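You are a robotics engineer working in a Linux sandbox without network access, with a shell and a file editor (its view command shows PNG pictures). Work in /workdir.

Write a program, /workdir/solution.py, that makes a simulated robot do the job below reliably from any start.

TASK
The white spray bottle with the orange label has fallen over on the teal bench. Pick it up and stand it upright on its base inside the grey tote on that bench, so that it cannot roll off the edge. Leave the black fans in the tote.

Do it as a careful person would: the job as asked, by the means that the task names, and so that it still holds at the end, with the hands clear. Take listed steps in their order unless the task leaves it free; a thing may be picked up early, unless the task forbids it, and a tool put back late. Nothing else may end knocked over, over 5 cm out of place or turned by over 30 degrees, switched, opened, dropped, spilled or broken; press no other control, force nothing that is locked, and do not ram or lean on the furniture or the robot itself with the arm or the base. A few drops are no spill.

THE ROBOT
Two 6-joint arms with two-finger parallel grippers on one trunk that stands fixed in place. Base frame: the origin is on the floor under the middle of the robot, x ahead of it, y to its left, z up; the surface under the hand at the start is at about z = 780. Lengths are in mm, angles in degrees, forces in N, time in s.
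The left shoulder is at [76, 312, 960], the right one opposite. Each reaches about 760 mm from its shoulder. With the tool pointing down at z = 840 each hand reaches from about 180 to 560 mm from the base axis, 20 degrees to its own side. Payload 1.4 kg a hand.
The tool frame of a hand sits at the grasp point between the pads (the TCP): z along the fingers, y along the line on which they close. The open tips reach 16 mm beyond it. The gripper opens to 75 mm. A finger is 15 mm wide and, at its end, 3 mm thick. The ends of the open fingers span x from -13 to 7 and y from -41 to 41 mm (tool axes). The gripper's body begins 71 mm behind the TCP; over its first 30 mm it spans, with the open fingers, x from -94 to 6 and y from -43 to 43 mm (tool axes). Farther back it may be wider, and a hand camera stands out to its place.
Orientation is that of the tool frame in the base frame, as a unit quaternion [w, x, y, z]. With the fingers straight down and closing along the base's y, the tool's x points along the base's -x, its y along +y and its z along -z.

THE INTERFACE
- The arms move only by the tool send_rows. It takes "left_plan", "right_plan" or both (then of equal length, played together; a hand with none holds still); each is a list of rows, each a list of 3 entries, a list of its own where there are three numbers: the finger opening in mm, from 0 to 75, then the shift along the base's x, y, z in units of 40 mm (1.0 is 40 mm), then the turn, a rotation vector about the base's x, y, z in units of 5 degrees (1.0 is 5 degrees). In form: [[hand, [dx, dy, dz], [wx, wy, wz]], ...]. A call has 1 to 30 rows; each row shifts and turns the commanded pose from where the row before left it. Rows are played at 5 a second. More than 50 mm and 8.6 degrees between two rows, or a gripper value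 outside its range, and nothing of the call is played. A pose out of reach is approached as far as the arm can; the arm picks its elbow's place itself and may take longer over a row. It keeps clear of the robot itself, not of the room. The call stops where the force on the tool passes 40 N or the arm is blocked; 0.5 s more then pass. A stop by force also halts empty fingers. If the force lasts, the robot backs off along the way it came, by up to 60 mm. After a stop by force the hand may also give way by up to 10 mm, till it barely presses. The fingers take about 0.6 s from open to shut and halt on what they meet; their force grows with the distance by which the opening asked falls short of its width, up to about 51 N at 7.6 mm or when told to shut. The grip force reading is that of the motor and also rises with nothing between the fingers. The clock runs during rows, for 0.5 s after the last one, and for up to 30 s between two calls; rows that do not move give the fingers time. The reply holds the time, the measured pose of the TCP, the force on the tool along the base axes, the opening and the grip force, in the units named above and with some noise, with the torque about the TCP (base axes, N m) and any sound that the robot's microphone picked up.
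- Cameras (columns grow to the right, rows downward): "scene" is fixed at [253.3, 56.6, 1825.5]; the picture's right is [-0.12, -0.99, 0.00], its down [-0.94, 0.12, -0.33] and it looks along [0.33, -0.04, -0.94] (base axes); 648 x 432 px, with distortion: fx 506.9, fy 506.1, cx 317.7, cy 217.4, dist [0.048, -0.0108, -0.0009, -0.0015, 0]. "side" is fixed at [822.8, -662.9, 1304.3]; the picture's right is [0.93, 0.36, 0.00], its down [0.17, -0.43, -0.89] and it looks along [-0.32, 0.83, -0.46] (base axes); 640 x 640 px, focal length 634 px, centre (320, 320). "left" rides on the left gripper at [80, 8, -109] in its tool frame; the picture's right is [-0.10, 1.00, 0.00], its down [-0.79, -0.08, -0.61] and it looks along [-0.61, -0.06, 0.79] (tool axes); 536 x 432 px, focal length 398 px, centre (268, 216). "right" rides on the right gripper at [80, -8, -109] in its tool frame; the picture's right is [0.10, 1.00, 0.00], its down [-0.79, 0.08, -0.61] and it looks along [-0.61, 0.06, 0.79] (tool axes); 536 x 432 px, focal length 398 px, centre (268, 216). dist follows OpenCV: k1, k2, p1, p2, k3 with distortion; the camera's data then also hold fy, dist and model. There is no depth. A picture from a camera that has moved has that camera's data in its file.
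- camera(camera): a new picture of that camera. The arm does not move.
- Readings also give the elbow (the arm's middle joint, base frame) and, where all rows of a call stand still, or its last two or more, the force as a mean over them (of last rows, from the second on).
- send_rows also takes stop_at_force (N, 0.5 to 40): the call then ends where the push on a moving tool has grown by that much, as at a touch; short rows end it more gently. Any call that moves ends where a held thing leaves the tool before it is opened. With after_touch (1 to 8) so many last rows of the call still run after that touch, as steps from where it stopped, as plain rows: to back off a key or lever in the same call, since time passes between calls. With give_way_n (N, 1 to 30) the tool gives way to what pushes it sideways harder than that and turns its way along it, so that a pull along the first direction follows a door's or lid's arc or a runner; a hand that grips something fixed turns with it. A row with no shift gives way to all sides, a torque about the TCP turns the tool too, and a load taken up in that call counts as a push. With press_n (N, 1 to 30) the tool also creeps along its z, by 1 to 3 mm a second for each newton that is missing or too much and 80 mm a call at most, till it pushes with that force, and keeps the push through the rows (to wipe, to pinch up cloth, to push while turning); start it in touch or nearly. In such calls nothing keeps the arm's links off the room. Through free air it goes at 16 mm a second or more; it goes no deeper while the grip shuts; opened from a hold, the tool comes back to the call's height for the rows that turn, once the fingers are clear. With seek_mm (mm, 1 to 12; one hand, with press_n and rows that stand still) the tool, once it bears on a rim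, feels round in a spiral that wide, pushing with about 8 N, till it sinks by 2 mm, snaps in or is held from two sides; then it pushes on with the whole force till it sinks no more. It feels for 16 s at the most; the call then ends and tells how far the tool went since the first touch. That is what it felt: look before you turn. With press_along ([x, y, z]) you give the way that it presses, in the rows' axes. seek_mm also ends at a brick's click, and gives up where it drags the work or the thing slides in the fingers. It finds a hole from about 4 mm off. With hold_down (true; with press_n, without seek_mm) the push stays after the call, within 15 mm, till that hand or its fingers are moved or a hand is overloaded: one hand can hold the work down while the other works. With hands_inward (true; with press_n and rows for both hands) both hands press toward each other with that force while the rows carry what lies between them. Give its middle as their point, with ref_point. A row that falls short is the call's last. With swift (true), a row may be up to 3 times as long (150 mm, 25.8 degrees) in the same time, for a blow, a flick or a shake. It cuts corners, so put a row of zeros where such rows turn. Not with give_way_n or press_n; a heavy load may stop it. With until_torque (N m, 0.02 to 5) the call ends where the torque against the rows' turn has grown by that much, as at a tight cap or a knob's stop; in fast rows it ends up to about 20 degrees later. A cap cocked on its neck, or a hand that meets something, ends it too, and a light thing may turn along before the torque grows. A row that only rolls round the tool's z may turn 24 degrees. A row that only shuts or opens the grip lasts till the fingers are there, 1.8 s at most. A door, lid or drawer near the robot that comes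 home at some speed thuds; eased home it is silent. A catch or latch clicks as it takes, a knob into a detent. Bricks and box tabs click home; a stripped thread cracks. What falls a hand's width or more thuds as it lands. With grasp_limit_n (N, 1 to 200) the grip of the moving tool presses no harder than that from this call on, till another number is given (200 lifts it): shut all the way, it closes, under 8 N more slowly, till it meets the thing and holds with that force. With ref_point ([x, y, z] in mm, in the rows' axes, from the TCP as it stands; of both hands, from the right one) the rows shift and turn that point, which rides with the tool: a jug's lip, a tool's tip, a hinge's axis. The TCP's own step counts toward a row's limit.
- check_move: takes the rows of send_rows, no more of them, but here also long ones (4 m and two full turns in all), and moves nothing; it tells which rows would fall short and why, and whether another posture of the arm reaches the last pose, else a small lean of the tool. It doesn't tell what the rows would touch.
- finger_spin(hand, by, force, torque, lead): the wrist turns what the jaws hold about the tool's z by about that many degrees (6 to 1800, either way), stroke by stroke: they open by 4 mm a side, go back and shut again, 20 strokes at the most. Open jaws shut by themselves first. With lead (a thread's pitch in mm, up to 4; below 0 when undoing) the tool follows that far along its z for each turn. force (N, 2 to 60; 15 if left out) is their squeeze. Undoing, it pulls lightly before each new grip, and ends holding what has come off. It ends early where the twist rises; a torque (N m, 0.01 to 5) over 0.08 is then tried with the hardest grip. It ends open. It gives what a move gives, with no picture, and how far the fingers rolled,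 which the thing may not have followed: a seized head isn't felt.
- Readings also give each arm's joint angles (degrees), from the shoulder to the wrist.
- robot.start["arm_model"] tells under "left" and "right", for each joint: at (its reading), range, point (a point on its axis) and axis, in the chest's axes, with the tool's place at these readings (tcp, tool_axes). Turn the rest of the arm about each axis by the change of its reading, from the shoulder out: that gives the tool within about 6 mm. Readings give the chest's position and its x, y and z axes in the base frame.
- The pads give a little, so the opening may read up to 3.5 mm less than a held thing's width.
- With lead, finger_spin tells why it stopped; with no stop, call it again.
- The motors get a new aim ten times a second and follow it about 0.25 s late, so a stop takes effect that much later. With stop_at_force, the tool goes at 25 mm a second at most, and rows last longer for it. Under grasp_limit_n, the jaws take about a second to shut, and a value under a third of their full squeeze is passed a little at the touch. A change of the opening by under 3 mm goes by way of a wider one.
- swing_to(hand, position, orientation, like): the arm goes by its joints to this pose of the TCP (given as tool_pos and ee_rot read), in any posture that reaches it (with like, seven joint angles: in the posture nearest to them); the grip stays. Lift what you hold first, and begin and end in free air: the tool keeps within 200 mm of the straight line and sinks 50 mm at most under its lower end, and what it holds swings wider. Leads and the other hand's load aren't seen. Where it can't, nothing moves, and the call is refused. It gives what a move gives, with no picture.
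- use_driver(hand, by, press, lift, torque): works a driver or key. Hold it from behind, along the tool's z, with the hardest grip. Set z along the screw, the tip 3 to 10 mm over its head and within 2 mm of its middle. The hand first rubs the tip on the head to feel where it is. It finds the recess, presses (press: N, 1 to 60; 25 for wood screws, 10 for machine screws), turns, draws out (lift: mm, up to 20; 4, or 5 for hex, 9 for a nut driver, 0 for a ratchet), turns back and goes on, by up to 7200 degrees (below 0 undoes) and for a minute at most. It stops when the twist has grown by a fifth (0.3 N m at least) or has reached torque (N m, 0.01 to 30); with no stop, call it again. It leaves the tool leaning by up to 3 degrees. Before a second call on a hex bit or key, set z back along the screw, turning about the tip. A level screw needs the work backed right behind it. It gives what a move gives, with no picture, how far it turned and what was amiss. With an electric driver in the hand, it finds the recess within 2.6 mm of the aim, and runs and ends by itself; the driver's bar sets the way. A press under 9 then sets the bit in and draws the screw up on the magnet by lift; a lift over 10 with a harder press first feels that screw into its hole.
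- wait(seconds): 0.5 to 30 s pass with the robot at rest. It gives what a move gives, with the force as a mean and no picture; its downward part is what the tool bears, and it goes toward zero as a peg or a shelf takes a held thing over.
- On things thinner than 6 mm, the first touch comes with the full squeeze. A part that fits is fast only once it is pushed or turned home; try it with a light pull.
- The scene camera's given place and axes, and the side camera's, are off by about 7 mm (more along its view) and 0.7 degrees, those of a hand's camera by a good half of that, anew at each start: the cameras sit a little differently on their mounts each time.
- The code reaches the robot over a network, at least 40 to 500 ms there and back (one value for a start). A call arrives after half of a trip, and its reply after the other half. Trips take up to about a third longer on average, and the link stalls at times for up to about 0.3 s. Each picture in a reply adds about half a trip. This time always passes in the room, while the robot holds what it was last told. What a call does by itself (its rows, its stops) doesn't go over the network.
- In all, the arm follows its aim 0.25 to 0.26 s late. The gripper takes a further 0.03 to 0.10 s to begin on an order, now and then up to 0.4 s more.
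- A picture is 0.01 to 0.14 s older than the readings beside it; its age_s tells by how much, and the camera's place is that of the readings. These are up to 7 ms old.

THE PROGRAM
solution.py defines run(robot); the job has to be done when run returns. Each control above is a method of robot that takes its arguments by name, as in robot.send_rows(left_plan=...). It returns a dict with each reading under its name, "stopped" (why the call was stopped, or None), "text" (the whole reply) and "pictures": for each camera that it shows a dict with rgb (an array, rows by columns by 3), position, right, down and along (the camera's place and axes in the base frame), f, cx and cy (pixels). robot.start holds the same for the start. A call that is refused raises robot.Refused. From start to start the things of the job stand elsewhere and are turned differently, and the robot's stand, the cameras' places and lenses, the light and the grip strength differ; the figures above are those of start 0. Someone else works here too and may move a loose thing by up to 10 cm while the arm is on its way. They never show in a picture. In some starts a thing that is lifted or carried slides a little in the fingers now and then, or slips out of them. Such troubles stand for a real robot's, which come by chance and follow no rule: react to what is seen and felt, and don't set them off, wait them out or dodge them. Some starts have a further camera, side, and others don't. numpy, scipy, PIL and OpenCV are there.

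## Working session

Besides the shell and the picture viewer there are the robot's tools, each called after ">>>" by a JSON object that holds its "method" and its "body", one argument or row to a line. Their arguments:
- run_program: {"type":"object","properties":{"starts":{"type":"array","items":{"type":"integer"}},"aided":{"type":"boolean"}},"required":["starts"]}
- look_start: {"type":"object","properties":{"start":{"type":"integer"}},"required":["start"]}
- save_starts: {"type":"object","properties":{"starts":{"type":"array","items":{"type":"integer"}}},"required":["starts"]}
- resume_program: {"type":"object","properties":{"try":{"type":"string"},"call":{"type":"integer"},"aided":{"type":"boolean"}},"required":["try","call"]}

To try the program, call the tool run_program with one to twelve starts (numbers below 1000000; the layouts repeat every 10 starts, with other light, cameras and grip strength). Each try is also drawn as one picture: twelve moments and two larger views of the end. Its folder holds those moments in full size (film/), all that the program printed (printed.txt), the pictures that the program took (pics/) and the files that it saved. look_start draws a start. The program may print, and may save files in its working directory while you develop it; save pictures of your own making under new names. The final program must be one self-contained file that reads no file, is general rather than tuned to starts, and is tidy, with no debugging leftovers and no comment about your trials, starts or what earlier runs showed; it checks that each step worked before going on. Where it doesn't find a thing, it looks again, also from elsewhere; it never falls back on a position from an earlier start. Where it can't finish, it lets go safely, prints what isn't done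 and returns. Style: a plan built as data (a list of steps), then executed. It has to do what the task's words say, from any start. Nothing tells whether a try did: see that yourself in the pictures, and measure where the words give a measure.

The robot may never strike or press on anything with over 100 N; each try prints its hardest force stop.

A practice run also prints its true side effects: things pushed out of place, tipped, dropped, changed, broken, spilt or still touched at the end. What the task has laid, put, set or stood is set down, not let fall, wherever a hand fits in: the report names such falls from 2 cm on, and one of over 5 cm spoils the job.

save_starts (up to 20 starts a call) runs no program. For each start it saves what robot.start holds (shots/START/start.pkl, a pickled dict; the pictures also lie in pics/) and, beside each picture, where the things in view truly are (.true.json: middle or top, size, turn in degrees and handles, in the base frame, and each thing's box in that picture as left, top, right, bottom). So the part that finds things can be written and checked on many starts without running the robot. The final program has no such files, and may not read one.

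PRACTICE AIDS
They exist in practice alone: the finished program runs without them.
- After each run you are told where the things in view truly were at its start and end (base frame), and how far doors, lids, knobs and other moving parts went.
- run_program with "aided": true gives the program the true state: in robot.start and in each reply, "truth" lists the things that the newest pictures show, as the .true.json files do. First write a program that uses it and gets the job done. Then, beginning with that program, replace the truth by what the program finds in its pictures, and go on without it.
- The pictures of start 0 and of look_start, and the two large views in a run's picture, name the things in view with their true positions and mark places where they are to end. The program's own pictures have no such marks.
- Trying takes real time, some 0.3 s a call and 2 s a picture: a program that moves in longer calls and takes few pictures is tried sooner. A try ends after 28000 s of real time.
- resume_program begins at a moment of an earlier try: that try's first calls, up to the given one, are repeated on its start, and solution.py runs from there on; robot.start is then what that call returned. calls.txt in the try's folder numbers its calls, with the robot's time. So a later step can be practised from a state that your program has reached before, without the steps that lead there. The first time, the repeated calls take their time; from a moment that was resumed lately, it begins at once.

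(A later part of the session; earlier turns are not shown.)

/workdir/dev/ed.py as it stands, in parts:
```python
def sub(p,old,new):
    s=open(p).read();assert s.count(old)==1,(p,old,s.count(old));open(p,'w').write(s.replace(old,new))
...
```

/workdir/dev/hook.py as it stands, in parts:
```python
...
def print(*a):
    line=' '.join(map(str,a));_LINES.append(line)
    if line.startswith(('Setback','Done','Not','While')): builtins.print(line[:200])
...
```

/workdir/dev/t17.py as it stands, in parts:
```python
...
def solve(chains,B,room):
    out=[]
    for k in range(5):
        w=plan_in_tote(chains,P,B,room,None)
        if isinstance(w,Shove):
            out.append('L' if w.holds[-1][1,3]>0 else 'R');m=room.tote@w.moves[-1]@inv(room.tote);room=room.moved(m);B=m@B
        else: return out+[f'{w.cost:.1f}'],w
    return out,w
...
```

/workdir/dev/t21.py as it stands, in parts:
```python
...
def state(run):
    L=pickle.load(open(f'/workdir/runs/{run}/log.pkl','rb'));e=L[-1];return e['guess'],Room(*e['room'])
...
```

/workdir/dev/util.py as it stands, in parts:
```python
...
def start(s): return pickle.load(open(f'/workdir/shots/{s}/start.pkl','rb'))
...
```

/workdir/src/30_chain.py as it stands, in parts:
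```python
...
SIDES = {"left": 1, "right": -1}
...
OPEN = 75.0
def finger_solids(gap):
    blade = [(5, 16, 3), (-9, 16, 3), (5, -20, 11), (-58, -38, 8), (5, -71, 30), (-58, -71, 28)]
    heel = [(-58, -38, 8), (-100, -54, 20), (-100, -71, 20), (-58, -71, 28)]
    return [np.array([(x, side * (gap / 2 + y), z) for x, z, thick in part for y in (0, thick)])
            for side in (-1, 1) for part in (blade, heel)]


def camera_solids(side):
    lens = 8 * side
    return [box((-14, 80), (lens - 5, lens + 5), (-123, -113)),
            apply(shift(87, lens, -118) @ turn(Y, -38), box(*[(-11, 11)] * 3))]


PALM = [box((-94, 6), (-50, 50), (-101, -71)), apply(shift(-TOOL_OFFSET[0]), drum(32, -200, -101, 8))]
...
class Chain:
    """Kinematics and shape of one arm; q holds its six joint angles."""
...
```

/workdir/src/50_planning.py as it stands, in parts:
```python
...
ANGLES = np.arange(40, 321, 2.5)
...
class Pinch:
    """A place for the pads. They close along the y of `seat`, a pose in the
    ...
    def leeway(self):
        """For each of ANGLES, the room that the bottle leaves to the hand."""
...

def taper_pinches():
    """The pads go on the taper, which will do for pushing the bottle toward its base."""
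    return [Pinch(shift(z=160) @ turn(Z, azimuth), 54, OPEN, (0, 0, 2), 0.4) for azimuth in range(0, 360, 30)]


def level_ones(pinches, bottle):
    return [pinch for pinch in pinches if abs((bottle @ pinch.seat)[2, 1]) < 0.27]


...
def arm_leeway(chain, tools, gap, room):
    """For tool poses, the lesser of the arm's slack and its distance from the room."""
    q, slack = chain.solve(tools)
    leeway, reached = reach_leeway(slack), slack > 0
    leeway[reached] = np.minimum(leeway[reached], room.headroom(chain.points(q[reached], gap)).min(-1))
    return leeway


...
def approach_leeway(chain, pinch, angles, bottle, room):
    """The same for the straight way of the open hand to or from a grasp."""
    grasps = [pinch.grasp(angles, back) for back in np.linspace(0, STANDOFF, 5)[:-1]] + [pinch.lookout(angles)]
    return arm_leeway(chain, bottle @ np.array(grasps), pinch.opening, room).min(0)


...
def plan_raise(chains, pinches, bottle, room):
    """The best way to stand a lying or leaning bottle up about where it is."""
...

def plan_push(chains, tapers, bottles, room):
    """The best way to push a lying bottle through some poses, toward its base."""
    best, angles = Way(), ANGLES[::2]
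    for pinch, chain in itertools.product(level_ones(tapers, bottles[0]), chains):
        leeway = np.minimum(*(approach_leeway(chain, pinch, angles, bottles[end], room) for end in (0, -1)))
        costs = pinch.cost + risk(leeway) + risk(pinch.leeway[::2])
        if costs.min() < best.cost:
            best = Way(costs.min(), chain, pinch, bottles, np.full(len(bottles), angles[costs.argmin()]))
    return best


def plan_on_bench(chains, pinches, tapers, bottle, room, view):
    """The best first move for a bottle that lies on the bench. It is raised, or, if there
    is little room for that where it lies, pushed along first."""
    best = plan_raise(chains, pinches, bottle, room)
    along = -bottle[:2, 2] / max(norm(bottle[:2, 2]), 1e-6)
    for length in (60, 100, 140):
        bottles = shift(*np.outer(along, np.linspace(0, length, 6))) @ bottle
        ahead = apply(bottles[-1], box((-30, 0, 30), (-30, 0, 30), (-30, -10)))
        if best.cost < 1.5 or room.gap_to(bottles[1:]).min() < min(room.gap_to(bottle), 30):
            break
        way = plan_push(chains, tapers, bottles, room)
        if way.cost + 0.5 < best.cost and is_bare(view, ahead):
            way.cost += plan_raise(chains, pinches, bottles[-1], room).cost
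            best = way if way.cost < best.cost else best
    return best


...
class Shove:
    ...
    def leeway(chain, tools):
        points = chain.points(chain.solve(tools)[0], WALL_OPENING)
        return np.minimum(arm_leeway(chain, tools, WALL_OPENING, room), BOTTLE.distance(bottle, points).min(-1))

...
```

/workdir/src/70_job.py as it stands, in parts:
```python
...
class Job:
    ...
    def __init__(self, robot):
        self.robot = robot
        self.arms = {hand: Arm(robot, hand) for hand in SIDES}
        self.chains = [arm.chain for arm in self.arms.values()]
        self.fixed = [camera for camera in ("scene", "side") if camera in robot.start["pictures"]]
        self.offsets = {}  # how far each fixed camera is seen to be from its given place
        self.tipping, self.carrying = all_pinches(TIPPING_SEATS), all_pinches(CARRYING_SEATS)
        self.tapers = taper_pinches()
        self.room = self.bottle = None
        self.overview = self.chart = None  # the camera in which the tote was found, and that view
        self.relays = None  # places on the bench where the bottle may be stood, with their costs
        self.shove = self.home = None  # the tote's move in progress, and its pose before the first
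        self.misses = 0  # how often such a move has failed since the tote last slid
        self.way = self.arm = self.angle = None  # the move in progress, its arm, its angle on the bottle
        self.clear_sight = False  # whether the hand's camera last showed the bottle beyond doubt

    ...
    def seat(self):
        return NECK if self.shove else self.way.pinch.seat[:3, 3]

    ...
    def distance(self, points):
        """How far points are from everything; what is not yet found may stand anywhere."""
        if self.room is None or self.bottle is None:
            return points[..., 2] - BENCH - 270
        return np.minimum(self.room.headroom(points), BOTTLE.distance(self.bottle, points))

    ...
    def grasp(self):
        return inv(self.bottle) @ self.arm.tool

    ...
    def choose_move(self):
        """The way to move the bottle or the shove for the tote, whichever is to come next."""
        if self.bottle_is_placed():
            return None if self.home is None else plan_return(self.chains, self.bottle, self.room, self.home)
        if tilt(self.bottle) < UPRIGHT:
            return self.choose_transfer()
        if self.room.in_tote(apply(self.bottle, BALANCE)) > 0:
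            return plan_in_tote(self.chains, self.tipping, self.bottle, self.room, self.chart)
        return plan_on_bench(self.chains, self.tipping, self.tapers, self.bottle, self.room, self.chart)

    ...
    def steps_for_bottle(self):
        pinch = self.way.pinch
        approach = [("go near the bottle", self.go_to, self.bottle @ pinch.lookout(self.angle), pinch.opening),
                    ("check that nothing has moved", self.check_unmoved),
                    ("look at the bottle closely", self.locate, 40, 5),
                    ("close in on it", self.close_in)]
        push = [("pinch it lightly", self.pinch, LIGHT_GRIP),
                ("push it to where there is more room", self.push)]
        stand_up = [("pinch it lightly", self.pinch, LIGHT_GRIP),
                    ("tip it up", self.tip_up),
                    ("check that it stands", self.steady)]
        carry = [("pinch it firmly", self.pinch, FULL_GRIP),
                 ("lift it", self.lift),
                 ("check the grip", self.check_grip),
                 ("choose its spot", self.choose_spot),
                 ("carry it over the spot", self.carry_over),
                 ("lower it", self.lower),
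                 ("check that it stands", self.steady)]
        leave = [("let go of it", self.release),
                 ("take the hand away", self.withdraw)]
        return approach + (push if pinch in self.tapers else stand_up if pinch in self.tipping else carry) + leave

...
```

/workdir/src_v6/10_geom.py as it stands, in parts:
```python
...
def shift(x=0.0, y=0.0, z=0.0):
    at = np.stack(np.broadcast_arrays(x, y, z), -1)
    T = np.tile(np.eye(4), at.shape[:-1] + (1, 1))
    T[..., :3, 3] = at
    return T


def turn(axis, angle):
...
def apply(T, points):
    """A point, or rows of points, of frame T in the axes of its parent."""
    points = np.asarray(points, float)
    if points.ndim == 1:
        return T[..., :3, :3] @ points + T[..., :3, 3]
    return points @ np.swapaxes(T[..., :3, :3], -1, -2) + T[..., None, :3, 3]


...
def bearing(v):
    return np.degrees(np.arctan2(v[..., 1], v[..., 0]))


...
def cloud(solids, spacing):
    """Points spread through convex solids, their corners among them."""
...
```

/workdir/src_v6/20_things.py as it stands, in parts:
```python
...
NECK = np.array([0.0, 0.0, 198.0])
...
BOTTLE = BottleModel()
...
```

```bash
cd /workdir; cat src/10_geom.py src/30_chain.py src/60_arm.py; cat dev/t21.py dev/t22.py dev/build.sh
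```

```text
import itertools
import re
from dataclasses import dataclass, replace
from functools import cached_property, reduce

import cv2
import numpy as np
from scipy import ndimage
from scipy.interpolate import make_interp_spline
from scipy.spatial import ConvexHull
from scipy.spatial.transform import Rotation

# ------------------------------------------------------------------ geometry
# Lengths are in mm and angles in degrees. A pose is a 4 x 4 matrix; most
# helpers also take stacks of them.

X, Y, Z = 0, 1, 2
UP = np.array([0.0, 0.0, 1.0])
inv = np.linalg.inv


def norm(v):
    return np.sqrt(np.einsum("...i,...i", v, v))


def shift(x=0.0, y=0.0, z=0.0):
    at = np.stack(np.broadcast_arrays(x, y, z), -1)
    T = np.tile(np.eye(4), at.shape[:-1] + (1, 1))
    T[..., :3, 3] = at
    return T


def turn(axis, angle):
    angle = np.radians(angle)
    i, j = (axis + 1) % 3, (axis + 2) % 3
    T = np.tile(np.eye(4), np.shape(angle) + (1, 1))
    T[..., i, i] = T[..., j, j] = np.cos(angle)
    T[..., j, i], T[..., i, j] = np.sin(angle), -np.sin(angle)
    return T


def apply(T, points):
    """A point, or rows of points, of frame T in the axes of its parent."""
    points = np.asarray(points, float)
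    if points.ndim == 1:
        return T[..., :3, :3] @ points + T[..., :3, 3]
    return points @ np.swapaxes(T[..., :3, :3], -1, -2) + T[..., None, :3, 3]


def rotvec(T):
    return np.degrees(Rotation.from_matrix(T[..., :3, :3]).as_rotvec())


def turned(T, vector, point):
    """T after a rotation (a rotation vector) about a point."""
    R = np.eye(4)
    R[:3, :3] = cv2.Rodrigues(np.radians(np.asarray(vector, float)))[0]
    return shift(*point) @ R @ shift(*-np.asarray(point)) @ T


def between(A, B, count):
    """Poses along the straight way from A to B, without A itself."""
    spin, step = rotvec(B @ inv(A)), B[:3, 3] - A[:3, 3]
    return np.array([shift(*step * part) @ turned(A, spin * part, A[:3, 3])
                     for part in np.arange(1, count + 1) / count])


def tilt(T):
    """The angle between a frame's z and the vertical."""
    return np.degrees(np.arccos(np.clip(T[..., 2, 2], -1, 1)))


def righting(T):
    """The smallest rotation vector that makes a frame's z vertical."""
    axis = np.cross(T[:3, 2], UP)
    return axis / max(norm(axis), 1e-9) * tilt(T)


def bearing(v):
    return np.degrees(np.arctan2(v[..., 1], v[..., 0]))


def resampled(rows, at):
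    """Rows blended linearly, at fractional row numbers."""
    return make_interp_spline(np.arange(len(rows)), rows, k=1)(at)


def wrap(angle):
    return (angle + 180) % 360 - 180


def box(xs, ys, zs):
    return np.array(list(itertools.product(xs, ys, zs)), float)


def ring(z, a, b, squareness=2.0, count=24):
    """Points on an oval of half-axes a and b round the z axis."""
    t = np.arange(count) * 2 * np.pi / count
    xy = np.column_stack([np.cos(t), np.sin(t)])
    xy = np.sign(xy) * np.abs(xy) ** (2 / squareness) * [a, b]
    return np.column_stack([xy, np.full(count, z)])


def drum(radius, z0, z1, count=24):
    return np.vstack([ring(z, radius, radius, count=count) for z in (z0, z1)])


def slab(outline, half, bevel):
    """A plate with this outline in the xz plane and bevelled edges."""
    outer = np.array(outline, float)
    away = outer - outer.mean(0)
    inner = outer - bevel * away / np.abs(away).max(0)
    return np.array([(x, side * y, z) for side in (-1, 1)
                     for rim, y in ((outer, half - bevel), (inner, half))
                     for x, z in rim])


def faces(solid):
    """The outward planes of the convex hull of some points."""
    return np.unique(ConvexHull(solid).equations.round(4), axis=0)


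def cloud(solids, spacing):
    """Points spread through convex solids, their corners among them."""
    corners = np.vstack(solids)
    lines = [np.linspace(a, b, int(norm(a - b) / spacing) + 2)
             for solid in solids for a, b in itertools.combinations(solid, 2)]
    points = np.vstack(lines)
    cells = np.round(points / spacing)
    return np.vstack([corners, points[np.unique(cells, axis=0, return_index=True)[1]]])


# ------------------------------------------------------------ the arm's model

SIDES = {"left": 1, "right": -1}
SHOULDER_OFFSET, UPPER_ARM, FOREARM, FOREARM_BEND, WRIST = 20.0, 264.0, 252.3, 13.76, 74.0
TOOL_OFFSET = np.array([44.0, 0.0, 166.4])
GIVE = np.array([0.75, 0.75, 0.75, 5.5, 5.5, 5.5])  # how each joint yields, degrees per N m
FRICTION = np.array([0.22, 0.65, 0.55, 0.65, 0.3, 0.18])  # how far each joint trails its aim
LENS = np.array([80.0, 0.0, -109.0])  # about where a hand's camera sits in its tool frame
OPEN = 75.0


def finger_solids(gap):
    blade = [(5, 16, 3), (-9, 16, 3), (5, -20, 11), (-58, -38, 8), (5, -71, 30), (-58, -71, 28)]
    heel = [(-58, -38, 8), (-100, -54, 20), (-100, -71, 20), (-58, -71, 28)]
    return [np.array([(x, side * (gap / 2 + y), z) for x, z, thick in part for y in (0, thick)])
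            for side in (-1, 1) for part in (blade, heel)]


def camera_solids(side):
    lens = 8 * side
    return [box((-14, 80), (lens - 5, lens + 5), (-123, -113)),
            apply(shift(87, lens, -118) @ turn(Y, -38), box(*[(-11, 11)] * 3))]


PALM = [box((-94, 6), (-50, 50), (-101, -71)), apply(shift(-TOOL_OFFSET[0]), drum(32, -200, -101, 8))]
LINKS = [[box((-38, 38), (-38, 38), (40, UPPER_ARM + 35))],
         [box((-70, 30), (-38, 38), (-20, FOREARM + 10))],
         [box((-87, -32), (-33, 33), (-50, 33)), box((-38, 38), (-52, 52), (-110, -42))]]


class Chain:
    """Kinematics and shape of one arm; q holds its six joint angles."""

    def __init__(self, hand, start):
        model = start["arm_model"][hand]
        self.hand, self.side = hand, SIDES[hand]
        self.low, self.high = np.delete(model["range"], 2, axis=0).T
        self.low[2] = FOREARM_BEND
        self.foot = np.add(start["chest position"], [*model["point"][0][:2], model["point"][1][2]])
        self.link_points = [cloud(solids, 45) for solids in LINKS[1:]]
        self.clouds = {}
        self.bias = np.zeros(6)  # how far the joints were from their readings when a carry last failed

    def frames(self, q):
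        """The frames of upper arm, forearm, wrist and tool."""
        q = np.moveaxis(np.asarray(q, float), -1, 0)
        upper = shift(*self.foot) @ turn(Z, -self.side * q[0]) @ shift(SHOULDER_OFFSET) @ turn(Y, q[1])
        fore = upper @ shift(z=UPPER_ARM) @ turn(Y, q[2] - FOREARM_BEND)
        wrist = fore @ shift(z=FOREARM) @ turn(Y, q[3] + FOREARM_BEND) @ shift(z=WRIST)
        hand = wrist @ turn(X, self.side * (90 - q[4])) @ turn(Z, -self.side * q[5])
        return upper, fore, wrist, hand @ shift(*TOOL_OFFSET)

    def tool(self, q):
        return self.frames(q)[3]

    def solve(self, T, least_bend=0.0):
        """Joint angles for tool poses, and the slack left to the nearest joint
        limit (degrees) or to the arm's full stretch (mm): below 0 is out of reach."""
        centre = apply(T, -TOOL_OFFSET) - self.foot
        swing = bearing(centre)
        R = (turn(Z, -swing) @ T)[..., :3, :3]
        pitch = np.arctan2(R[..., 0, 2], R[..., 2, 2])
        lean = np.degrees(np.arcsin(np.clip(R[..., 1, 2], -1, 1)))
        out = norm(centre[..., :2]) - SHOULDER_OFFSET - WRIST * np.sin(pitch)
        up = centre[..., 2] - WRIST * np.cos(pitch)
        span = np.hypot(out, up)
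        bend = np.arccos(np.clip((span ** 2 - UPPER_ARM ** 2 - FOREARM ** 2) / (2 * UPPER_ARM * FOREARM),
                                 -1, np.cos(np.radians(least_bend))))
        shoulder = np.degrees(np.arctan2(out, up) - np.arctan2(
            FOREARM * np.sin(bend), UPPER_ARM + FOREARM * np.cos(bend)))
        elbow = np.degrees(bend) + FOREARM_BEND
        across = R[..., 0, :] * np.cos(pitch)[..., None] - R[..., 2, :] * np.sin(pitch)[..., None]
        q = np.stack([-self.side * swing, shoulder, elbow,
                      wrap(np.degrees(pitch) - shoulder - elbow),
                      90 + self.side * lean, self.side * bearing(across)], -1)
        slack = np.minimum(q - self.low, self.high - q).min(-1)
        return q, np.minimum(slack, UPPER_ARM + FOREARM - span)

    def sag(self, q, place):
        """How far the joints yield to each newton of weight at a place in the tool frame."""
        upper, fore, wrist, tool = self.frames(q)
        load = apply(tool, place)
        joints = [(upper, Y, 0), (upper, Y, 1), (fore, Y, 1), (wrist @ shift(z=-WRIST), Y, 1),
                  (wrist, X, -self.side), (tool @ shift(*-TOOL_OFFSET), Z, -self.side)]
        torques = [sense * np.cross(load - frame[..., :3, 3], frame[..., :3, axis])[..., 2]
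                   for frame, axis, sense in joints]
        return GIVE * np.stack(torques, -1) / 1000

    def solids(self, q, gap):
        """The whole arm as convex solids in the base frame."""
        groups = LINKS + [PALM + finger_solids(gap) + camera_solids(self.side)]
        return [apply(frame, solid) for frame, group in zip(self.frames(q), groups) for solid in group]

    def points(self, q, gap):
        """Points all over forearm, wrist and hand, in the base frame."""
        if gap not in self.clouds:
            self.clouds[gap] = np.vstack([cloud(PALM, 26), cloud(camera_solids(self.side), 12),
                                          cloud(finger_solids(gap), 18)])
        groups = self.link_points + [self.clouds[gap]]
        return np.concatenate([apply(*pair) for pair in zip(self.frames(q)[1:], groups)], -2)


# --------------------------------------------------------------- arm control

BRISK, GENTLE, SLOW, CREEP = (32, 6), (17, 3), (9, 2), (5, 1)  # top speeds, mm and degrees a row
LEAST_BEND = 17.0  # with its elbow any straighter the arm does not follow
MOST_ROWS = 30
EASING = (0.0, 0.0, 0.35, 0.7, 1.0)
FULL_GRIP, LIGHT_GRIP = 200.0, 20.0  # under the light grip the bottle still swivels


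class Setback(Exception):
    """A step did not work, so the job has to be looked at afresh."""


class Stopped(Setback):
    """The robot ended a call early, in some row."""

    def __init__(self, why):
        super().__init__(f"the move was {why}")
        row = re.search(r"row (\d+)", why)
        self.row = int(row[1]) if row else MOST_ROWS


def strides(poses):
    """The shifts and rotation vectors from each pose to the next."""
    return np.diff(poses[:, :3, 3], axis=0), rotvec(poses[1:] @ inv(poses[:-1]))


class Arm:
    """Moves one arm, making up for its joints' friction and for how they yield to a load."""

    def __init__(self, robot, hand):
        self.robot, self.hand, self.chain = robot, hand, Chain(hand, robot.start)
        self.readings = robot.start
        self.opening = OPEN
        self.load_place = np.zeros(3)
        self.skew = np.zeros(6)  # how far the joints are seen to be from their readings
        self.yielded = np.zeros(6)  # how far the load holds them off their aims
        self.play = np.zeros(6)  # how far friction holds them back
        self.aim = self.q  # the joint angles last commanded, where they are known
        self.in_step = True  # not so after a stop, till the arm is known to be free
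        self.trail = [(self.q, 0.0)]  # postures and loads since the fingers last moved

    @property
    def read_pose(self):
        w, *xyz = self.readings[f"{self.hand}_ee_rot"]
        pose = shift(*self.readings[f"{self.hand}_tool_pos"])
        pose[:3, :3] = Rotation.from_quat([*xyz, w]).as_matrix()
        return pose

    @property
    def q(self):
        return self.chain.solve(self.read_pose)[0] + self.skew

    @property
    def tool(self):
        return self.chain.tool(self.q)

    def align(self, error):
        """Takes the wrist to be turned by this rotation vector from what was believed."""
        rates = rotvec(self.chain.tool(self.q + np.eye(6)[3:]) @ inv(self.tool))
        self.skew[3:] += np.linalg.solve(rates @ rates.T + 0.08 * np.eye(3), rates @ error)
        self.skew = np.clip(self.skew, -9, 9)

    @property
    def gap(self):
        return self.readings[f"{self.hand}_finger_gap"]

    @property
    def holds(self):
        return self.opening == 0 and self.gap > 8

    @property
    def load(self):
        return self.trail[-1][1]

    def can_halt(self, tools):
        """At which of some tool poses a call may end while the arm bears the whole load."""
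        lag = WEIGHT * self.chain.sag(self.chain.solve(tools)[0], self.load_place) + self.skew
        return np.abs(lag).max(-1) < MOST_LAG

    def send(self, shifts, turns, **options):
        rows = [[self.opening, (a / 40).tolist(), (b / 5).tolist()] for a, b in zip(shifts, turns)]
        try:
            self.readings = self.robot.send_rows(**{f"{self.hand}_plan": rows}, **options)
        except self.robot.Refused as refusal:
            raise Setback(f"the move was refused: {refusal}") from refusal
        if self.readings["stopped"]:
            self.aim, self.in_step = None, False
            raise Stopped(str(self.readings["stopped"]))

    def pause(self):
        self.readings = self.robot.wait(seconds=1)

    def fingers(self, opening, force=FULL_GRIP):
        self.opening, self.yielded = float(opening), np.zeros(6)
        self.trail = [(self.q, 0.0)]
        self.send(*np.zeros((2, 4, 3)), grasp_limit_n=force)
        if opening and abs(self.gap - opening) > 6:
            raise Setback("the fingers did not open")

    def glide(self, path, yields, weights):
        """One call, with a posture, its yield and its load for the start and for each row."""
        path = path + np.linspace(self.q - path[0], 0, len(path))
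        plays = [self.play]
        for step in np.diff(path, axis=0):
            plays.append(np.clip(plays[-1] + np.clip(5 * step, -FRICTION, FRICTION), -FRICTION, FRICTION))
        aims, play = path + plays - yields - self.skew, plays[-1]
        if self.aim is not None:  # a small error of the model is made up for, a larger one is a touch
            error, most = self.aim - aims[0], 0.8 + 0.2 * np.abs(yields[-1])
            aims = aims + np.linspace(error, np.clip(error, -most, most), len(aims))
        eased = weights[-1] > 0.85 * WEIGHT
        if eased:  # leaves part of the load to the friction, which moves nothing
            play = np.where(np.abs(yields[-1]) > FRICTION, FRICTION * np.sign(yields[-1]), play)
            aims = np.vstack([aims, aims[-1] + np.outer(EASING, play - plays[-1])])
        aims[1:] = np.clip(aims[1:], self.chain.low + [0, 0, 12, 0, 0, 0], self.chain.high)
        try:
            self.send(*strides(self.chain.tool(aims)))
        except Stopped as stop:
            row = min(stop.row, len(path)) - 1
            self.yielded = np.clip(self.q - path[row], *np.sort([np.zeros(6), yields[row]], 0)) * self.holds
            self.trail += list(zip(path, weights))[1:row + 1]
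            raise
        self.aim, self.yielded = aims[-1] if self.in_step else None, yields[-1]
        self.play = play if eased else np.clip(play + path[-1] - self.q, -FRICTION, FRICTION)
        self.trail += list(zip(path, weights))[1:]

    def follow(self, path, pace, weights=0.0):
        """Goes through some postures, easing in and out; weights: the load at each."""
        weights = np.broadcast_to(weights, len(path))
        yields = np.vstack([self.yielded, weights[:, None] * self.chain.sag(path, self.load_place)])
        path, weights = np.vstack([self.q, path]), np.array([self.load, *weights])
        fine = np.linspace(0, len(path) - 1, 40 * len(path))
        shifts, turns = strides(self.chain.tool(resampled(path - yields, fine)))
        effort = np.cumsum([0, *np.maximum(norm(shifts) / pace[0], norm(turns) / pace[1]) + 1e-6])
        needed, most = 1.6 * effort[-1], MOST_ROWS - len(EASING)
        haste = 2 if weights.max() > WEIGHT / 2 else 1  # under load it is better to hurry than to halt
        calls = int(needed / haste / (most - 2)) + 1
        ease = (1 - np.cos(np.linspace(0, np.pi, min(int(needed / calls) + 3, most) + 1))) / 2
        for call in range(calls):
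            rows = np.interp((call + ease) * effort[-1] / calls, effort, fine)
            self.glide(*(resampled(table, rows) for table in (path, yields, weights)))
            if self.opening == 0 and not self.holds:
                raise Setback("there is nothing between the fingers")

    def through(self, tools, pace, weights=0.0):
        """Goes through some tool poses, or as near as the arm gets."""
        path, slack = self.chain.solve(tools, LEAST_BEND)
        if slack.min() < -15:
            raise Setback("the way is out of the arm's reach")
        self.follow(path, pace, weights)

    def settle(self, goal, within, weight=0.0):
        """Works off what the tool lags behind a pose, till that is within some mm."""
        for _ in range(2):
            nearest = self.chain.tool(self.chain.solve(goal, LEAST_BEND)[0])
            (miss,), (twist,) = strides(np.array([self.tool, nearest]))
            if max(norm(miss), 2 * norm(twist)) > within:
                self.through(goal[None], SLOW, weight)


from t7 import *
import pickle,lib
from multiprocessing import Pool
lib.is_bare=lambda v,p:True;F=taper_pinches()
def state(run):
    L=pickle.load(open(f'/workdir/runs/{run}/log.pkl','rb'));e=L[-1];return e['guess'],Room(*e['room'])
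def near(i):
    rng=np.random.default_rng(i);lay=[1,4,6][i%3];room=ROOM(lay)
    while True:
        c=np.array([rng.uniform(275,400),rng.uniform(90,290)]);yaw=180+rng.normal(0,18)
        R=turn(Z,yaw)@turn(Y,90)@turn(Z,rng.choice([90,-90,180,180]))
        B=shift(*c)@R@shift(z=-135);B=shift(z=BENCH-BOTTLE.lowest(B))@B
        if room.gap_to(B)>0: return B,room,lay
def job(a):
    B,room,lay=a;chains=[Chain(h,start(lay)) for h in SIDES];t=time.time()
    w=plan_on_bench(chains,P,F,B,room,None)
    s=f"neck {apply(B,NECK).round()} dir {bearing(B[:3,2]):.0f} flat {abs(B[2,1])>.7}: "
    return w.cost,s+('NONE' if w.chain is None else f"{w.cost:.2f} {w.chain.hand[0]} z{w.pinch.seat[2,3]:.0f} ang {w.angles[0]}->{w.angles[-1]} end {w.bottles[-1][:2,3].round()} spin {wrap(bearing(w.bottles[-1][:3,0])-bearing(turned(B,righting(B),B[:3,3])[:3,0])):.0f} base moves {(w.bottles[-1]-B)[:2,3].round()}")+f" {time.time()-t:.0f}s"
if __name__=='__main__':
    cases=[(*state('047_start411'),1),(*state('047_start86'),6)]+[(TRUE(s),ROOM(s),s) for s in(1,4,6)]+[near(i) for i in range(int(sys.argv[1]))]
    with Pool(os.cpu_count()) as p: R=p.map(job,cases,1)
    for c,s in R[:int(sys.argv[2])]: print(s)
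    C=np.array([c for c,_ in R[5:]]);print('finite',np.isfinite(C).mean(),'under 3',(C<3).mean(),'median',np.median(C))
from t21 import *
for run,lay in(('047_start411',1),('047_start86',6)):
    B,room=state(run);print(run,'gap',room.gap_to(B),[round(float(room.gap_to(shift(*-B[:2,2]*d)@B))) for d in(12,60,100,140)])
    for ch in [Chain(h,start(lay)) for h in SIDES]:
        for p in level_ones(F,B)[:3]:
                tools=B@p.grasp(ANGLES);sl=ch.solve(tools)[1];a=arm_leeway(ch,tools,p.width,room);ap=approach_leeway(ch,p,ANGLES,B,room)
                ok=(sl>0)&(a>-12)
                if ok.any(): print(ch.hand,round(float(bearing(p.seat[:3,0]))),[(int(ANGLES[i]),round(max(p.leeway[i],-99)),int(sl[i]),round(a[i]),round(max(ap[i],-99))) for i in np.flatnonzero(ok)[::3]])
p=[f for f in F if abs(bearing(f.seat[:3,0])-90)<1][0]
def gap(solids,spacing,backs): return np.min([BOTTLE.distance(np.eye(4),apply(p.grasp(ANGLES,b),cloud(solids,spacing))).min(-1) for b in backs],0)
print(ANGLES[::6]);print(gap(finger_solids(50),6,(0,))[::6].round());print(gap(PALM[:1]+camera_solids(1),12,(0,))[::6].round())
#!/bin/bash
cd /workdir
if [ "$1" = final ]; then cat src/[1-8]*.py > solution.py; else cat src/[1-8]*.py dev/hook.py $2 > solution.py; fi
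python3 -c "import ast;ast.parse(open('solution.py').read())" && wc -l solution.py
```

```bash
cd /workdir/dev; cat > t23.py <<'E'
from t21 import *
for z,w,op in ((160,54,75),(160,50,75),(165,46,75),(170,42,70),(172,40,64),(176,36,60)):
  for az in (90,270):
    p=Pinch(shift(z=z)@turn(Z,az),w,op,(0,0,2),0)
    def gap(solids,spacing,backs): return np.min([BOTTLE.distance(np.eye(4),apply(p.grasp(ANGLES,b),cloud(solids,spacing))).min(-1) for b in backs],0)
    s=slice(8,None,8)
    print(z,w,op,az,ANGLES[s]);print('  pads',gap(finger_solids(w+5),6,(0,))[s].round());print('  fing',gap(finger_solids(op),9,(0,20,45))[s].round());print('  body',gap(PALM[:1]+camera_solids(1)+camera_solids(-1),12,(0,40))[s].round())
E
OMP_NUM_THREADS=1 python3 t23.py; OMP_NUM_THREADS=1 python3 t22.py
```

```text
160 54 75 90 [ 60.  80. 100. 120. 140. 160. 180. 200. 220. 240. 260. 280. 300. 320.]
  pads [  2.   3.   3. -12. -12.  -8.  -7.  -3.  -3.  -4.  -6. -11. -23. -23.]
  fing [  9.  10.   8. -10. -10. -11. -11.   4.   4.   4.   2.  -5. -16. -15.]
  body [ 18.  49.  44.  11. -14. -12.  -8.   6.  25.  41.  52.  28. -14. -29.]
160 54 75 270 [ 60.  80. 100. 120. 140. 160. 180. 200. 220. 240. 260. 280. 300. 320.]
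  pads [  2.   3.   3. -12. -12.  -8.  -7.  -3.  -3.  -4.  -6. -11. -23. -23.]
  fing [  9.  10.   8. -10. -10. -11. -11.   4.   4.   4.   2.  -5. -16. -15.]
  body [ 18.  49.  44.  11. -14. -12.  -8.   6.  25.  40.  52.  28. -14. -29.]
160 50 75 90 [ 60.  80. 100. 120. 140. 160. 180. 200. 220. 240. 260. 280. 300. 320.]
  pads [ -2.   2.   2. -12. -12. -10.  -6.  -4.  -4.  -6.  -7. -12. -25. -25.]
  fing [  9.  10.   8. -10. -10. -11. -11.   4.   4.   4.   2.  -5. -16. -15.]
  body [ 18.  49.  44.  11. -14. -12.  -8.   6.  25.  41.  52.  28. -14. -29.]
160 50 75 270 [ 60.  80. 100. 120. 140. 160. 180. 200. 220. 240. 260. 280. 300. 320.]
  pads [ -2.   2.   2. -12. -12. -10.  -6.  -4.  -4.  -6.  -7. -12. -25. -25.]
  fing [  9.  10.   8. -10. -10. -11. -11.   4.   4.   4.   2.  -5. -16. -15.]
  body [ 18.  49.  44.  11. -14. -12.  -8.   6.  25.  40.  52.  28. -14. -29.]
165 46 75 90 [ 60.  80. 100. 120. 140. 160. 180. 200. 220. 240. 260. 280. 300. 320.]
  pads [ -2.   2.   2. -12. -12. -10. -10.  -4.  -4.  -4.  -7. -11. -27. -27.]
  fing [ 11.  12.   6. -10. -11. -10. -11.   2.   7.   6.   4.  -3. -15. -15.]
  body [ 18.  50.  44.  12. -10. -12.  -8.   8.  26.  43.  53.  28. -14. -29.]
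165 46 75 270 [ 60.  80. 100. 120. 140. 160. 180. 200. 220. 240. 260. 280. 300. 320.]
  pads [ -2.   2.   2. -12. -12. -10. -10.  -4.  -4.  -4.  -7. -11. -27. -27.]
  fing [ 11.  12.   6. -10. -11. -10. -11.   2.   7.   6.   4.  -3. -15. -15.]
  body [ 18.  50.  44.  12. -10. -12.  -8.   8.  26.  43.  53.  28. -14. -29.]
170 42 70 90 [ 60.  80. 100. 120. 140. 160. 180. 200. 220. 240. 260. 280. 300. 320.]
  pads [  2.   2.   2. -12. -12. -12. -11.  -4.  -4.  -4.  -7. -10. -28. -28.]
  fing [ 10.  10.   6. -12. -11. -12. -11.   2.   6.   6.   3.  -3. -19. -19.]
  body [ 18.  50.  45.  13.  -8. -13.  -8.   8.  26.  44.  54.  28. -14. -29.]
170 42 70 270 [ 60.  80. 100. 120. 140. 160. 180. 200. 220. 240. 260. 280. 300. 320.]
  pads [  2.   2.   2. -12. -12. -12. -11.  -4.  -4.  -4.  -7. -10. -28. -28.]
  fing [ 10.  10.   6. -12. -11. -12. -11.   2.   6.   6.   3.  -3. -19. -19.]
  body [ 18.  50.  45.  13.  -8. -13.  -8.   8.  26.  44.  55.  28. -14. -29.]
172 40 64 90 [ 60.  80. 100. 120. 140. 160. 180. 200. 220. 240. 260. 280. 300. 320.]
  pads [ -2.   2.   2. -12. -13. -12. -13.  -4.  -4.  -6.  -7. -11. -28. -28.]
  fing [  9.  10.   4. -10. -12. -10. -14.   2.   6.   6.   3.  -3. -21. -21.]
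  body [ 18.  50.  45.  14.  -8. -14.  -8.   8.  27.  44.  54.  28. -14. -29.]
172 40 64 270 [ 60.  80. 100. 120. 140. 160. 180. 200. 220. 240. 260. 280. 300. 320.]
  pads [ -2.   2.   2. -12. -13. -12. -13.  -4.  -4.  -6.  -7. -11. -28. -28.]
  fing [  9.  10.   4. -10. -12. -10. -14.   2.   6.   6.   3.  -3. -21. -21.]
  body [ 18.  50.  45.  14.  -8. -14.  -8.   8.  27.  44.  55.  28. -14. -29.]
176 36 60 90 [ 60.  80. 100. 120. 140. 160. 180. 200. 220. 240. 260. 280. 300. 320.]
  pads [ -2.   2.   2. -10. -13. -12. -14.  -4.  -4.  -6.  -7. -11. -28. -28.]
  fing [  9.   8.   4. -10. -12. -14. -10.  -2.   6.   6.   3.  -3. -23. -23.]
  body [ 18.  50.  46.  17.  -4. -14.  -8.   8.  28.  44.  54.  28. -14. -29.]
176 36 60 270 [ 60.  80. 100. 120. 140. 160. 180. 200. 220. 240. 260. 280. 300. 320.]
  pads [ -2.   2.   2. -10. -13. -12. -14.  -4.  -4.  -6.  -7. -11. -28. -28.]
  fing [  9.   8.   4. -10. -12. -14. -10.  -2.   6.   6.   3.  -3. -23. -23.]
  body [ 18.  50.  46.  17.  -4. -14.  -8.   8.  28.  44.  55.  28. -14. -29.]
047_start411 gap 8.329808762358343 [13, 58, 24, -6]
left 90 [(255, -99, 44, -7, -7), (262, -99, 49, 7, 7), (270, -99, 46, 14, 13), (277, -99, 40, 13, 12), (285, -99, 33, 12, 12), (292, -99, 27, 12, 8), (300, -99, 20, 11, -99), (307, -99, 13, 10, -99), (315, -99, 6, -4, -99)]
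right 90 [(255, -99, 40, -8, -8), (262, -99, 32, 6, 6), (270, -99, 22, 14, -99), (277, -99, 8, 12, -99)]
047_start86 gap 14.446367277313811 [15, 55, 88, 48]
left 90 [(257, -99, 37, -9, -9), (265, -99, 44, 4, 4), (272, -99, 51, 11, 11), (280, -99, 43, 10, 10), (287, -99, 35, 9, 9), (295, -99, 27, 9, 8), (302, -99, 19, 9, -99), (310, -99, 11, 7, -99), (317, -99, 3, -8, -99)]
right 90 [(257, -99, 21, -10, -99), (265, -99, 14, 4, -99), (272, -99, 2, 7, -99)]
right -90 [(70, 17, 1, 6, -99), (77, 18, 9, 9, -99), (85, 17, 11, 0, -99), (92, 18, 14, -8, -99)]
[ 40.  55.  70.  85. 100. 115. 130. 145. 160. 175. 190. 205. 220. 235. 250. 265. 280. 295. 310.]
[ -6.  -3.  -2.  -2.  -2.  -4. -10. -10.  -9.  -7.  -6.  -6.  -6.  -7.  -7. -10. -13. -20. -25.]
[-24.   6.  40.  52.  44.  17.  -4. -14. -12.  -6.  -6.  10.  25.  33.  52.  49.  28.  -4. -26.]
```

```bash
cd /workdir/dev; cat > t24.py <<'E'
from t21 import *
for run,lay in(('047_start411',1),('047_start86',6)):
  B,room=state(run);print(run,apply(B,NECK).round(),bearing(B[:3,2]).round())
  for z,w,op,pad in ((198,29,50,2),(198,29,50,8),(188,29,56,8),(184,30,60,10),(176,36,64,10),(168,44,75,10),(160,54,75,10),(160,54,75,13)):
    for ch in [Chain(h,start(lay)) for h in SIDES]:
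        for p in level_ones([Pinch(shift(z=z)@turn(Z,az),w,op,(0,0,pad),0) for az in (90,270)],B):
                tools=B@p.grasp(ANGLES);sl=ch.solve(tools)[1];a=arm_leeway(ch,tools,p.width,room);ap=approach_leeway(ch,p,ANGLES,B,room)
                ok=(sl>0)&(a>-4)&(p.leeway>-4)
                if ok.any(): print(z,pad,ch.hand,round(float(bearing(p.seat[:3,0]))),[(int(ANGLES[i]),round(max(p.leeway[i],-99)),int(sl[i]),round(a[i]),round(max(ap[i],-99))) for i in np.flatnonzero(ok)[::2]])
E
OMP_NUM_THREADS=1 python3 t24.py
```

```text
047_start411 [240. 129. 810.] -172.0
198 2 left 90 [(257, 16, 40, -2, -2), (262, 16, 43, 7, 7), (267, 15, 46, 15, 14)]
198 2 right 90 [(257, 16, 41, -3, -3), (262, 16, 37, 6, 6), (267, 15, 32, 14, 14)]
198 8 left 90 [(255, 16, 39, -1, -1), (260, 16, 42, 8, 8), (265, 16, 45, 17, 17), (270, 16, 47, 21, 20), (275, 16, 43, 20, 20)]
198 8 right 90 [(255, 16, 43, -2, -2), (260, 16, 38, 7, 7), (265, 16, 33, 16, 16), (270, 16, 28, 21, 10), (275, 16, 22, 20, -99)]
047_start86 [241. 152. 805.] 174.0
198 2 left 90 [(262, 16, 34, -2, -2), (267, 15, 38, 7, 7)]
198 2 right 90 [(262, 16, 21, -2, -99), (267, 15, 18, 7, -99)]
198 2 right -90 [(62, 16, 2, 2, -99), (67, 15, 7, -4, -99)]
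198 8 left 90 [(260, 16, 32, -1, -1), (265, 16, 36, 8, 8), (270, 16, 40, 16, 16), (275, 16, 45, 16, 15)]
198 8 right 90 [(260, 16, 21, 0, -99), (265, 16, 18, 9, -99), (270, 16, 15, 16, -99), (275, 16, 10, 15, -99)]
198 8 right -90 [(62, 16, 0, 4, -99), (67, 16, 6, 0, -99)]
188 8 right -90 [(65, 16, 0, 5, -99), (70, 16, 6, 0, -99)]
184 10 right -90 [(67, 17, 2, 6, -99), (72, 17, 7, 0, -99)]
176 10 right -90 [(67, 19, 0, 4, -99), (72, 19, 6, 3, -99)]
168 10 right -90 [(70, 21, 1, 5, -99), (75, 21, 7, 7, -99), (80, 21, 10, -1, -99)]
160 10 right -90 [(72, 17, 2, 7, -99), (77, 17, 8, 10, -99), (82, 17, 10, 4, -99), (87, 17, 12, -2, -99)]
160 13 right -90 [(72, 17, 1, 6, -99), (77, 18, 8, 11, -99), (82, 18, 10, 4, -99), (87, 18, 12, -2, -99)]
```

```bash
cd /workdir; python3 - <<'E'
exec(open('dev/ed.py').read())
sub('src/50_planning.py','''def taper_pinches():
    """The pads go on the taper, which will do for pushing the bottle toward its base."""
    return [Pinch(shift(z=160) @ turn(Z, azimuth), 54, OPEN, (0, 0, 2), 0.4) for azimuth in range(0, 360, 30)]
''','''def tip_pinches():
    """Just the fingertips go round the neck, which will do for pushing the bottle toward its base."""
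    return [Pinch(shift(*NECK) @ turn(Z, azimuth), 29, 50, (0, 0, 7), 0.4) for azimuth in range(0, 360, 15)]
''')
sub('src/50_planning.py','def plan_push(chains, tapers, bottles, room):','def plan_push(chains, pinches, bottles, room):')
sub('src/50_planning.py','level_ones(tapers, bottles[0])','level_ones(pinches, bottles[0])')
sub('src/50_planning.py','def plan_on_bench(chains, pinches, tapers, bottle, room, view):','def plan_on_bench(chains, tipping, pushing, bottle, room, view):')
sub('src/50_planning.py','''    best = plan_raise(chains, pinches, bottle, room)
    along''','''    best = plan_raise(chains, tipping, bottle, room)
    along''')
sub('src/50_planning.py','plan_push(chains, tapers, bottles, room)','plan_push(chains, pushing, bottles, room)')
sub('src/50_planning.py','way.cost += plan_raise(chains, pinches, bottles[-1], room).cost','way.cost += plan_raise(chains, tipping, bottles[-1], room).cost')
sub('src/70_job.py','self.tapers = taper_pinches()','self.pushing = tip_pinches()')
sub('src/70_job.py','self.tipping, self.tapers, self.bottle','self.tipping, self.pushing, self.bottle')
sub('src/70_job.py','pinch in self.tapers','pinch in self.pushing')
E
grep -n taper src/*.py; sed -i 's/taper_pinches/tip_pinches/' dev/t21.py; cd dev; cat lib.py | head -30; nproc; OMP_NUM_THREADS=1 timeout 560 python3 t21.py 36 41
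```

```text
src/50_planning.py:56:    """The pads go on the head's flat sides, else round the neck; they would slide off the taper under it."""
import sys,glob,time,os
sys.path.insert(0,'/workdir/dev')
from util import *
for f in sorted(glob.glob('/workdir/src/[1-8]*.py')): exec(compile(open(f).read(),f,'exec'))
def qof(st,h): return np.delete(st['arm_model'][h]['at'],2)
def blockers(st): return [s for h in SIDES for s in Chain(h,st).solids(qof(st,h),75)]
def TRUE(s):
    if s%10==7: return np.load('/workdir/dev/T7.npy')
    return truthT(things(s%10)+things(10+s%10))
def TOTE(s): return np.array([t for t in things(s%10) if 'top' in t][0]['top'])
def overlay(V,T,size=380):
    im=V.rgb.astype('u1');P,n,kind,_=outline(V,T);p=V.project(P);al=V.project(apply(T,BOTTLE.corners))
    lo=np.maximum(al.min(0)-8,0);hi=np.minimum(al.max(0)+8,im.shape[1::-1]);k=size/max(hi-lo);c=(lo+hi)/2
    A=np.array([[k,0,size/2-k*c[0]],[0,k,size/2-k*c[1]]]);im=cv2.warpAffine(im,A,(size,size),flags=cv2.INTER_CUBIC)
    for q,kk in zip(p@A[:,:2].T+A[:,2],kind): cv2.circle(im,(int(round(q[0])),int(round(q[1]))),1,(255,0,0) if kk==WHITE else (0,0,255),-1)
    return im
ALL=sorted([int(os.path.basename(d)) for d in glob.glob('/workdir/shots/*')],key=lambda s:(s%10,s))
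2
neck [240. 129. 810.] dir -172 flat True: 4.26 l z198 ang 270.0->270.0 end [495. 165.] spin 4 base moves [59.  9.] 4s
neck [241. 152. 805.] dir 174 flat True: 5.60 l z198 ang 270.0->270.0 end [498. 127.] spin -3 base moves [60. -6.] 6s
neck [277. 203. 838.] dir -179 flat False: 0.68 l z253 ang 260.0->130.0 end [453. 205.] spin 0 base moves [-22.  -0.] 1s
neck [289. 196. 838.] dir -179 flat False: 0.65 l z253 ang 257.5->130.0 end [465. 198.] spin 0 base moves [-22.  -0.] 0s
neck [334. 198. 838.] dir -179 flat False: 0.60 l z253 ang 257.5->132.5 end [510. 200.] spin 0 base moves [-22.  -0.] 1s
neck [293. 131. 809.] dir -168 flat True: 3.11 l z198 ang 265.0->232.5 end [413. 183.] spin 90 base moves [-74.  12.] 3s
neck [276. 274. 838.] dir -174 flat False: 0.60 l z253 ang 265.0->132.5 end [487. 296.] spin 0 base moves [14.  1.] 1s
neck [245. 158. 809.] dir 173 flat True: 4.29 l z198 ang 270.0->270.0 end [501. 124.] spin 0 base moves [59. -8.] 7s
neck [263. 182. 809.] dir -120 flat True: 2.96 l z198 ang 265.0->230.0 end [340. 367.] spin 90 base moves [-23.  13.] 11s
neck [338. 161. 838.] dir -150 flat False: 0.69 l z253 ang 260.0->122.5 end [492. 249.] spin 0 base moves [-18. -10.] 1s
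neck [313. 256. 838.] dir 176 flat False: 0.44 l z253 ang 260.0->132.5 end [524. 240.] spin 0 base moves [14. -1.] 1s
neck [298. 204. 838.] dir 134 flat False: 0.34 l z253 ang 265.0->130.0 end [470.  26.] spin 0 base moves [ 34. -35.] 1s
neck [290. 275. 838.] dir 175 flat False: 0.53 l z253 ang 260.0->132.5 end [467. 260.] spin 0 base moves [-21.   2.] 0s
neck [259. 314. 838.] dir 156 flat False: 1.03 l z198 ang 260.0->260.0 end [493. 207.] spin -63 base moves [ 55. -25.] 7s
neck [329. 179. 838.] dir 150 flat False: 0.54 l z253 ang 260.0->132.5 end [483.  91.] spin 0 base moves [-18.  10.] 1s
neck [333. 147. 838.] dir 166 flat False: 0.59 l z253 ang 260.0->132.5 end [471. 112.] spin 0 base moves [-54.  14.] 1s
neck [231. 264. 809.] dir -170 flat True: 3.95 l z198 ang 270.0->270.0 end [485. 310.] spin 0 base moves [59. 11.] 9s
neck [245. 265. 809.] dir -167 flat True: 3.18 l z198 ang 267.5->230.0 end [419. 330.] spin 120 base moves [-18.  19.] 9s
neck [323. 242. 838.] dir -163 flat False: 0.60 l z253 ang 260.0->127.5 end [459. 285.] spin 0 base moves [-53. -17.] 1s
neck [323. 192. 809.] dir 152 flat True: 3.35 l z198 ang 247.5->240.0 end [444. 101.] spin -120 base moves [-53.   3.] 5s
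neck [305. 281. 809.] dir 154 flat True: 3.37 l z198 ang 265.0->235.0 end [367. 225.] spin -120 base moves [-117.   31.] 3s
neck [286. 156. 838.] dir -161 flat False: 0.60 l z253 ang 265.0->125.0 end [487. 224.] spin 0 base moves [13.  5.] 1s
neck [319. 133. 838.] dir 170 flat False: 0.44 l z253 ang 260.0->130.0 end [528.  97.] spin 0 base moves [14. -2.] 1s
neck [263. 220. 809.] dir -168 flat True: 3.76 l z198 ang 267.5->232.5 end [336. 259.] spin 120 base moves [-120.   -2.] 5s
neck [265. 267. 838.] dir -173 flat False: 0.87 l z253 ang 265.0->130.0 end [475. 295.] spin 0 base moves [14.  2.] 2s
neck [253. 155. 809.] dir -155 flat True: 2.92 l z198 ang 267.5->230.0 end [421. 264.] spin 90 base moves [-11.  24.] 8s
neck [319. 245. 809.] dir 148 flat True: 3.49 l z198 ang 265.0->230.0 end [375. 183.] spin -120 base moves [-112.   43.] 3s
neck [263. 155. 809.] dir 157 flat True: 3.33 l z198 ang 267.5->227.5 end [442. 103.] spin 120 base moves [-3. 26.] 6s
neck [299. 219. 838.] dir 179 flat False: 0.41 l z253 ang 260.0->132.5 end [511. 216.] spin 0 base moves [14. -0.] 1s
neck [257. 194. 809.] dir 159 flat True: 4.12 l z198 ang 270.0->270.0 end [498. 101.] spin 0 base moves [ 56. -21.] 6s
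neck [216. 108. 809.] dir -161 flat True: 3.62 l z198 ang 275.0->275.0 end [460. 191.] spin 0 base moves [57. 19.] 8s
neck [278. 115. 809.] dir -159 flat True: 2.79 l z198 ang 267.5->230.0 end [453. 210.] spin 90 base moves [-9. 25.] 7s
neck [302. 134. 838.] dir -163 flat False: 0.56 l z253 ang 260.0->125.0 end [471. 187.] spin 0 base moves [-20.  -6.] 1s
neck [319. 272. 838.] dir 176 flat False: 0.59 l z253 ang 260.0->130.0 end [460. 261.] spin 0 base moves [-56.   4.] 0s
neck [228.  88. 809.] dir -175 flat True: 3.76 l z198 ang 270.0->270.0 end [485. 112.] spin 0 base moves [60.  6.] 7s
neck [313. 282. 838.] dir 163 flat False: 0.56 l z253 ang 260.0->132.5 end [482. 230.] spin 0 base moves [-20.   6.] 1s
neck [326.  92. 809.] dir -169 flat True: 3.01 l z198 ang 265.0->230.0 end [447. 142.] spin 90 base moves [-74.  13.] 2s
neck [232. 205. 809.] dir 180 flat True: 4.19 l z198 ang 270.0->270.0 end [490. 203.] spin 0 base moves [60. -0.] 8s
neck [269. 192. 809.] dir -169 flat True: 4.10 l z198 ang 270.0->270.0 end [522. 240.] spin 0 base moves [59. 11.] 4s
neck [232. 219. 809.] dir -134 flat True: 4.69 l z198 ang 275.0->275.0 end [465. 463.] spin 0 base moves [ 97. 101.] 9s
neck [258. 159. 809.] dir -159 flat True: 3.08 l z198 ang 267.5->230.0 end [434. 254.] spin 90 base moves [-9. 25.] 9s
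finite 1.0 under 3 0.5277777777777778 median 2.9365502100601253
```

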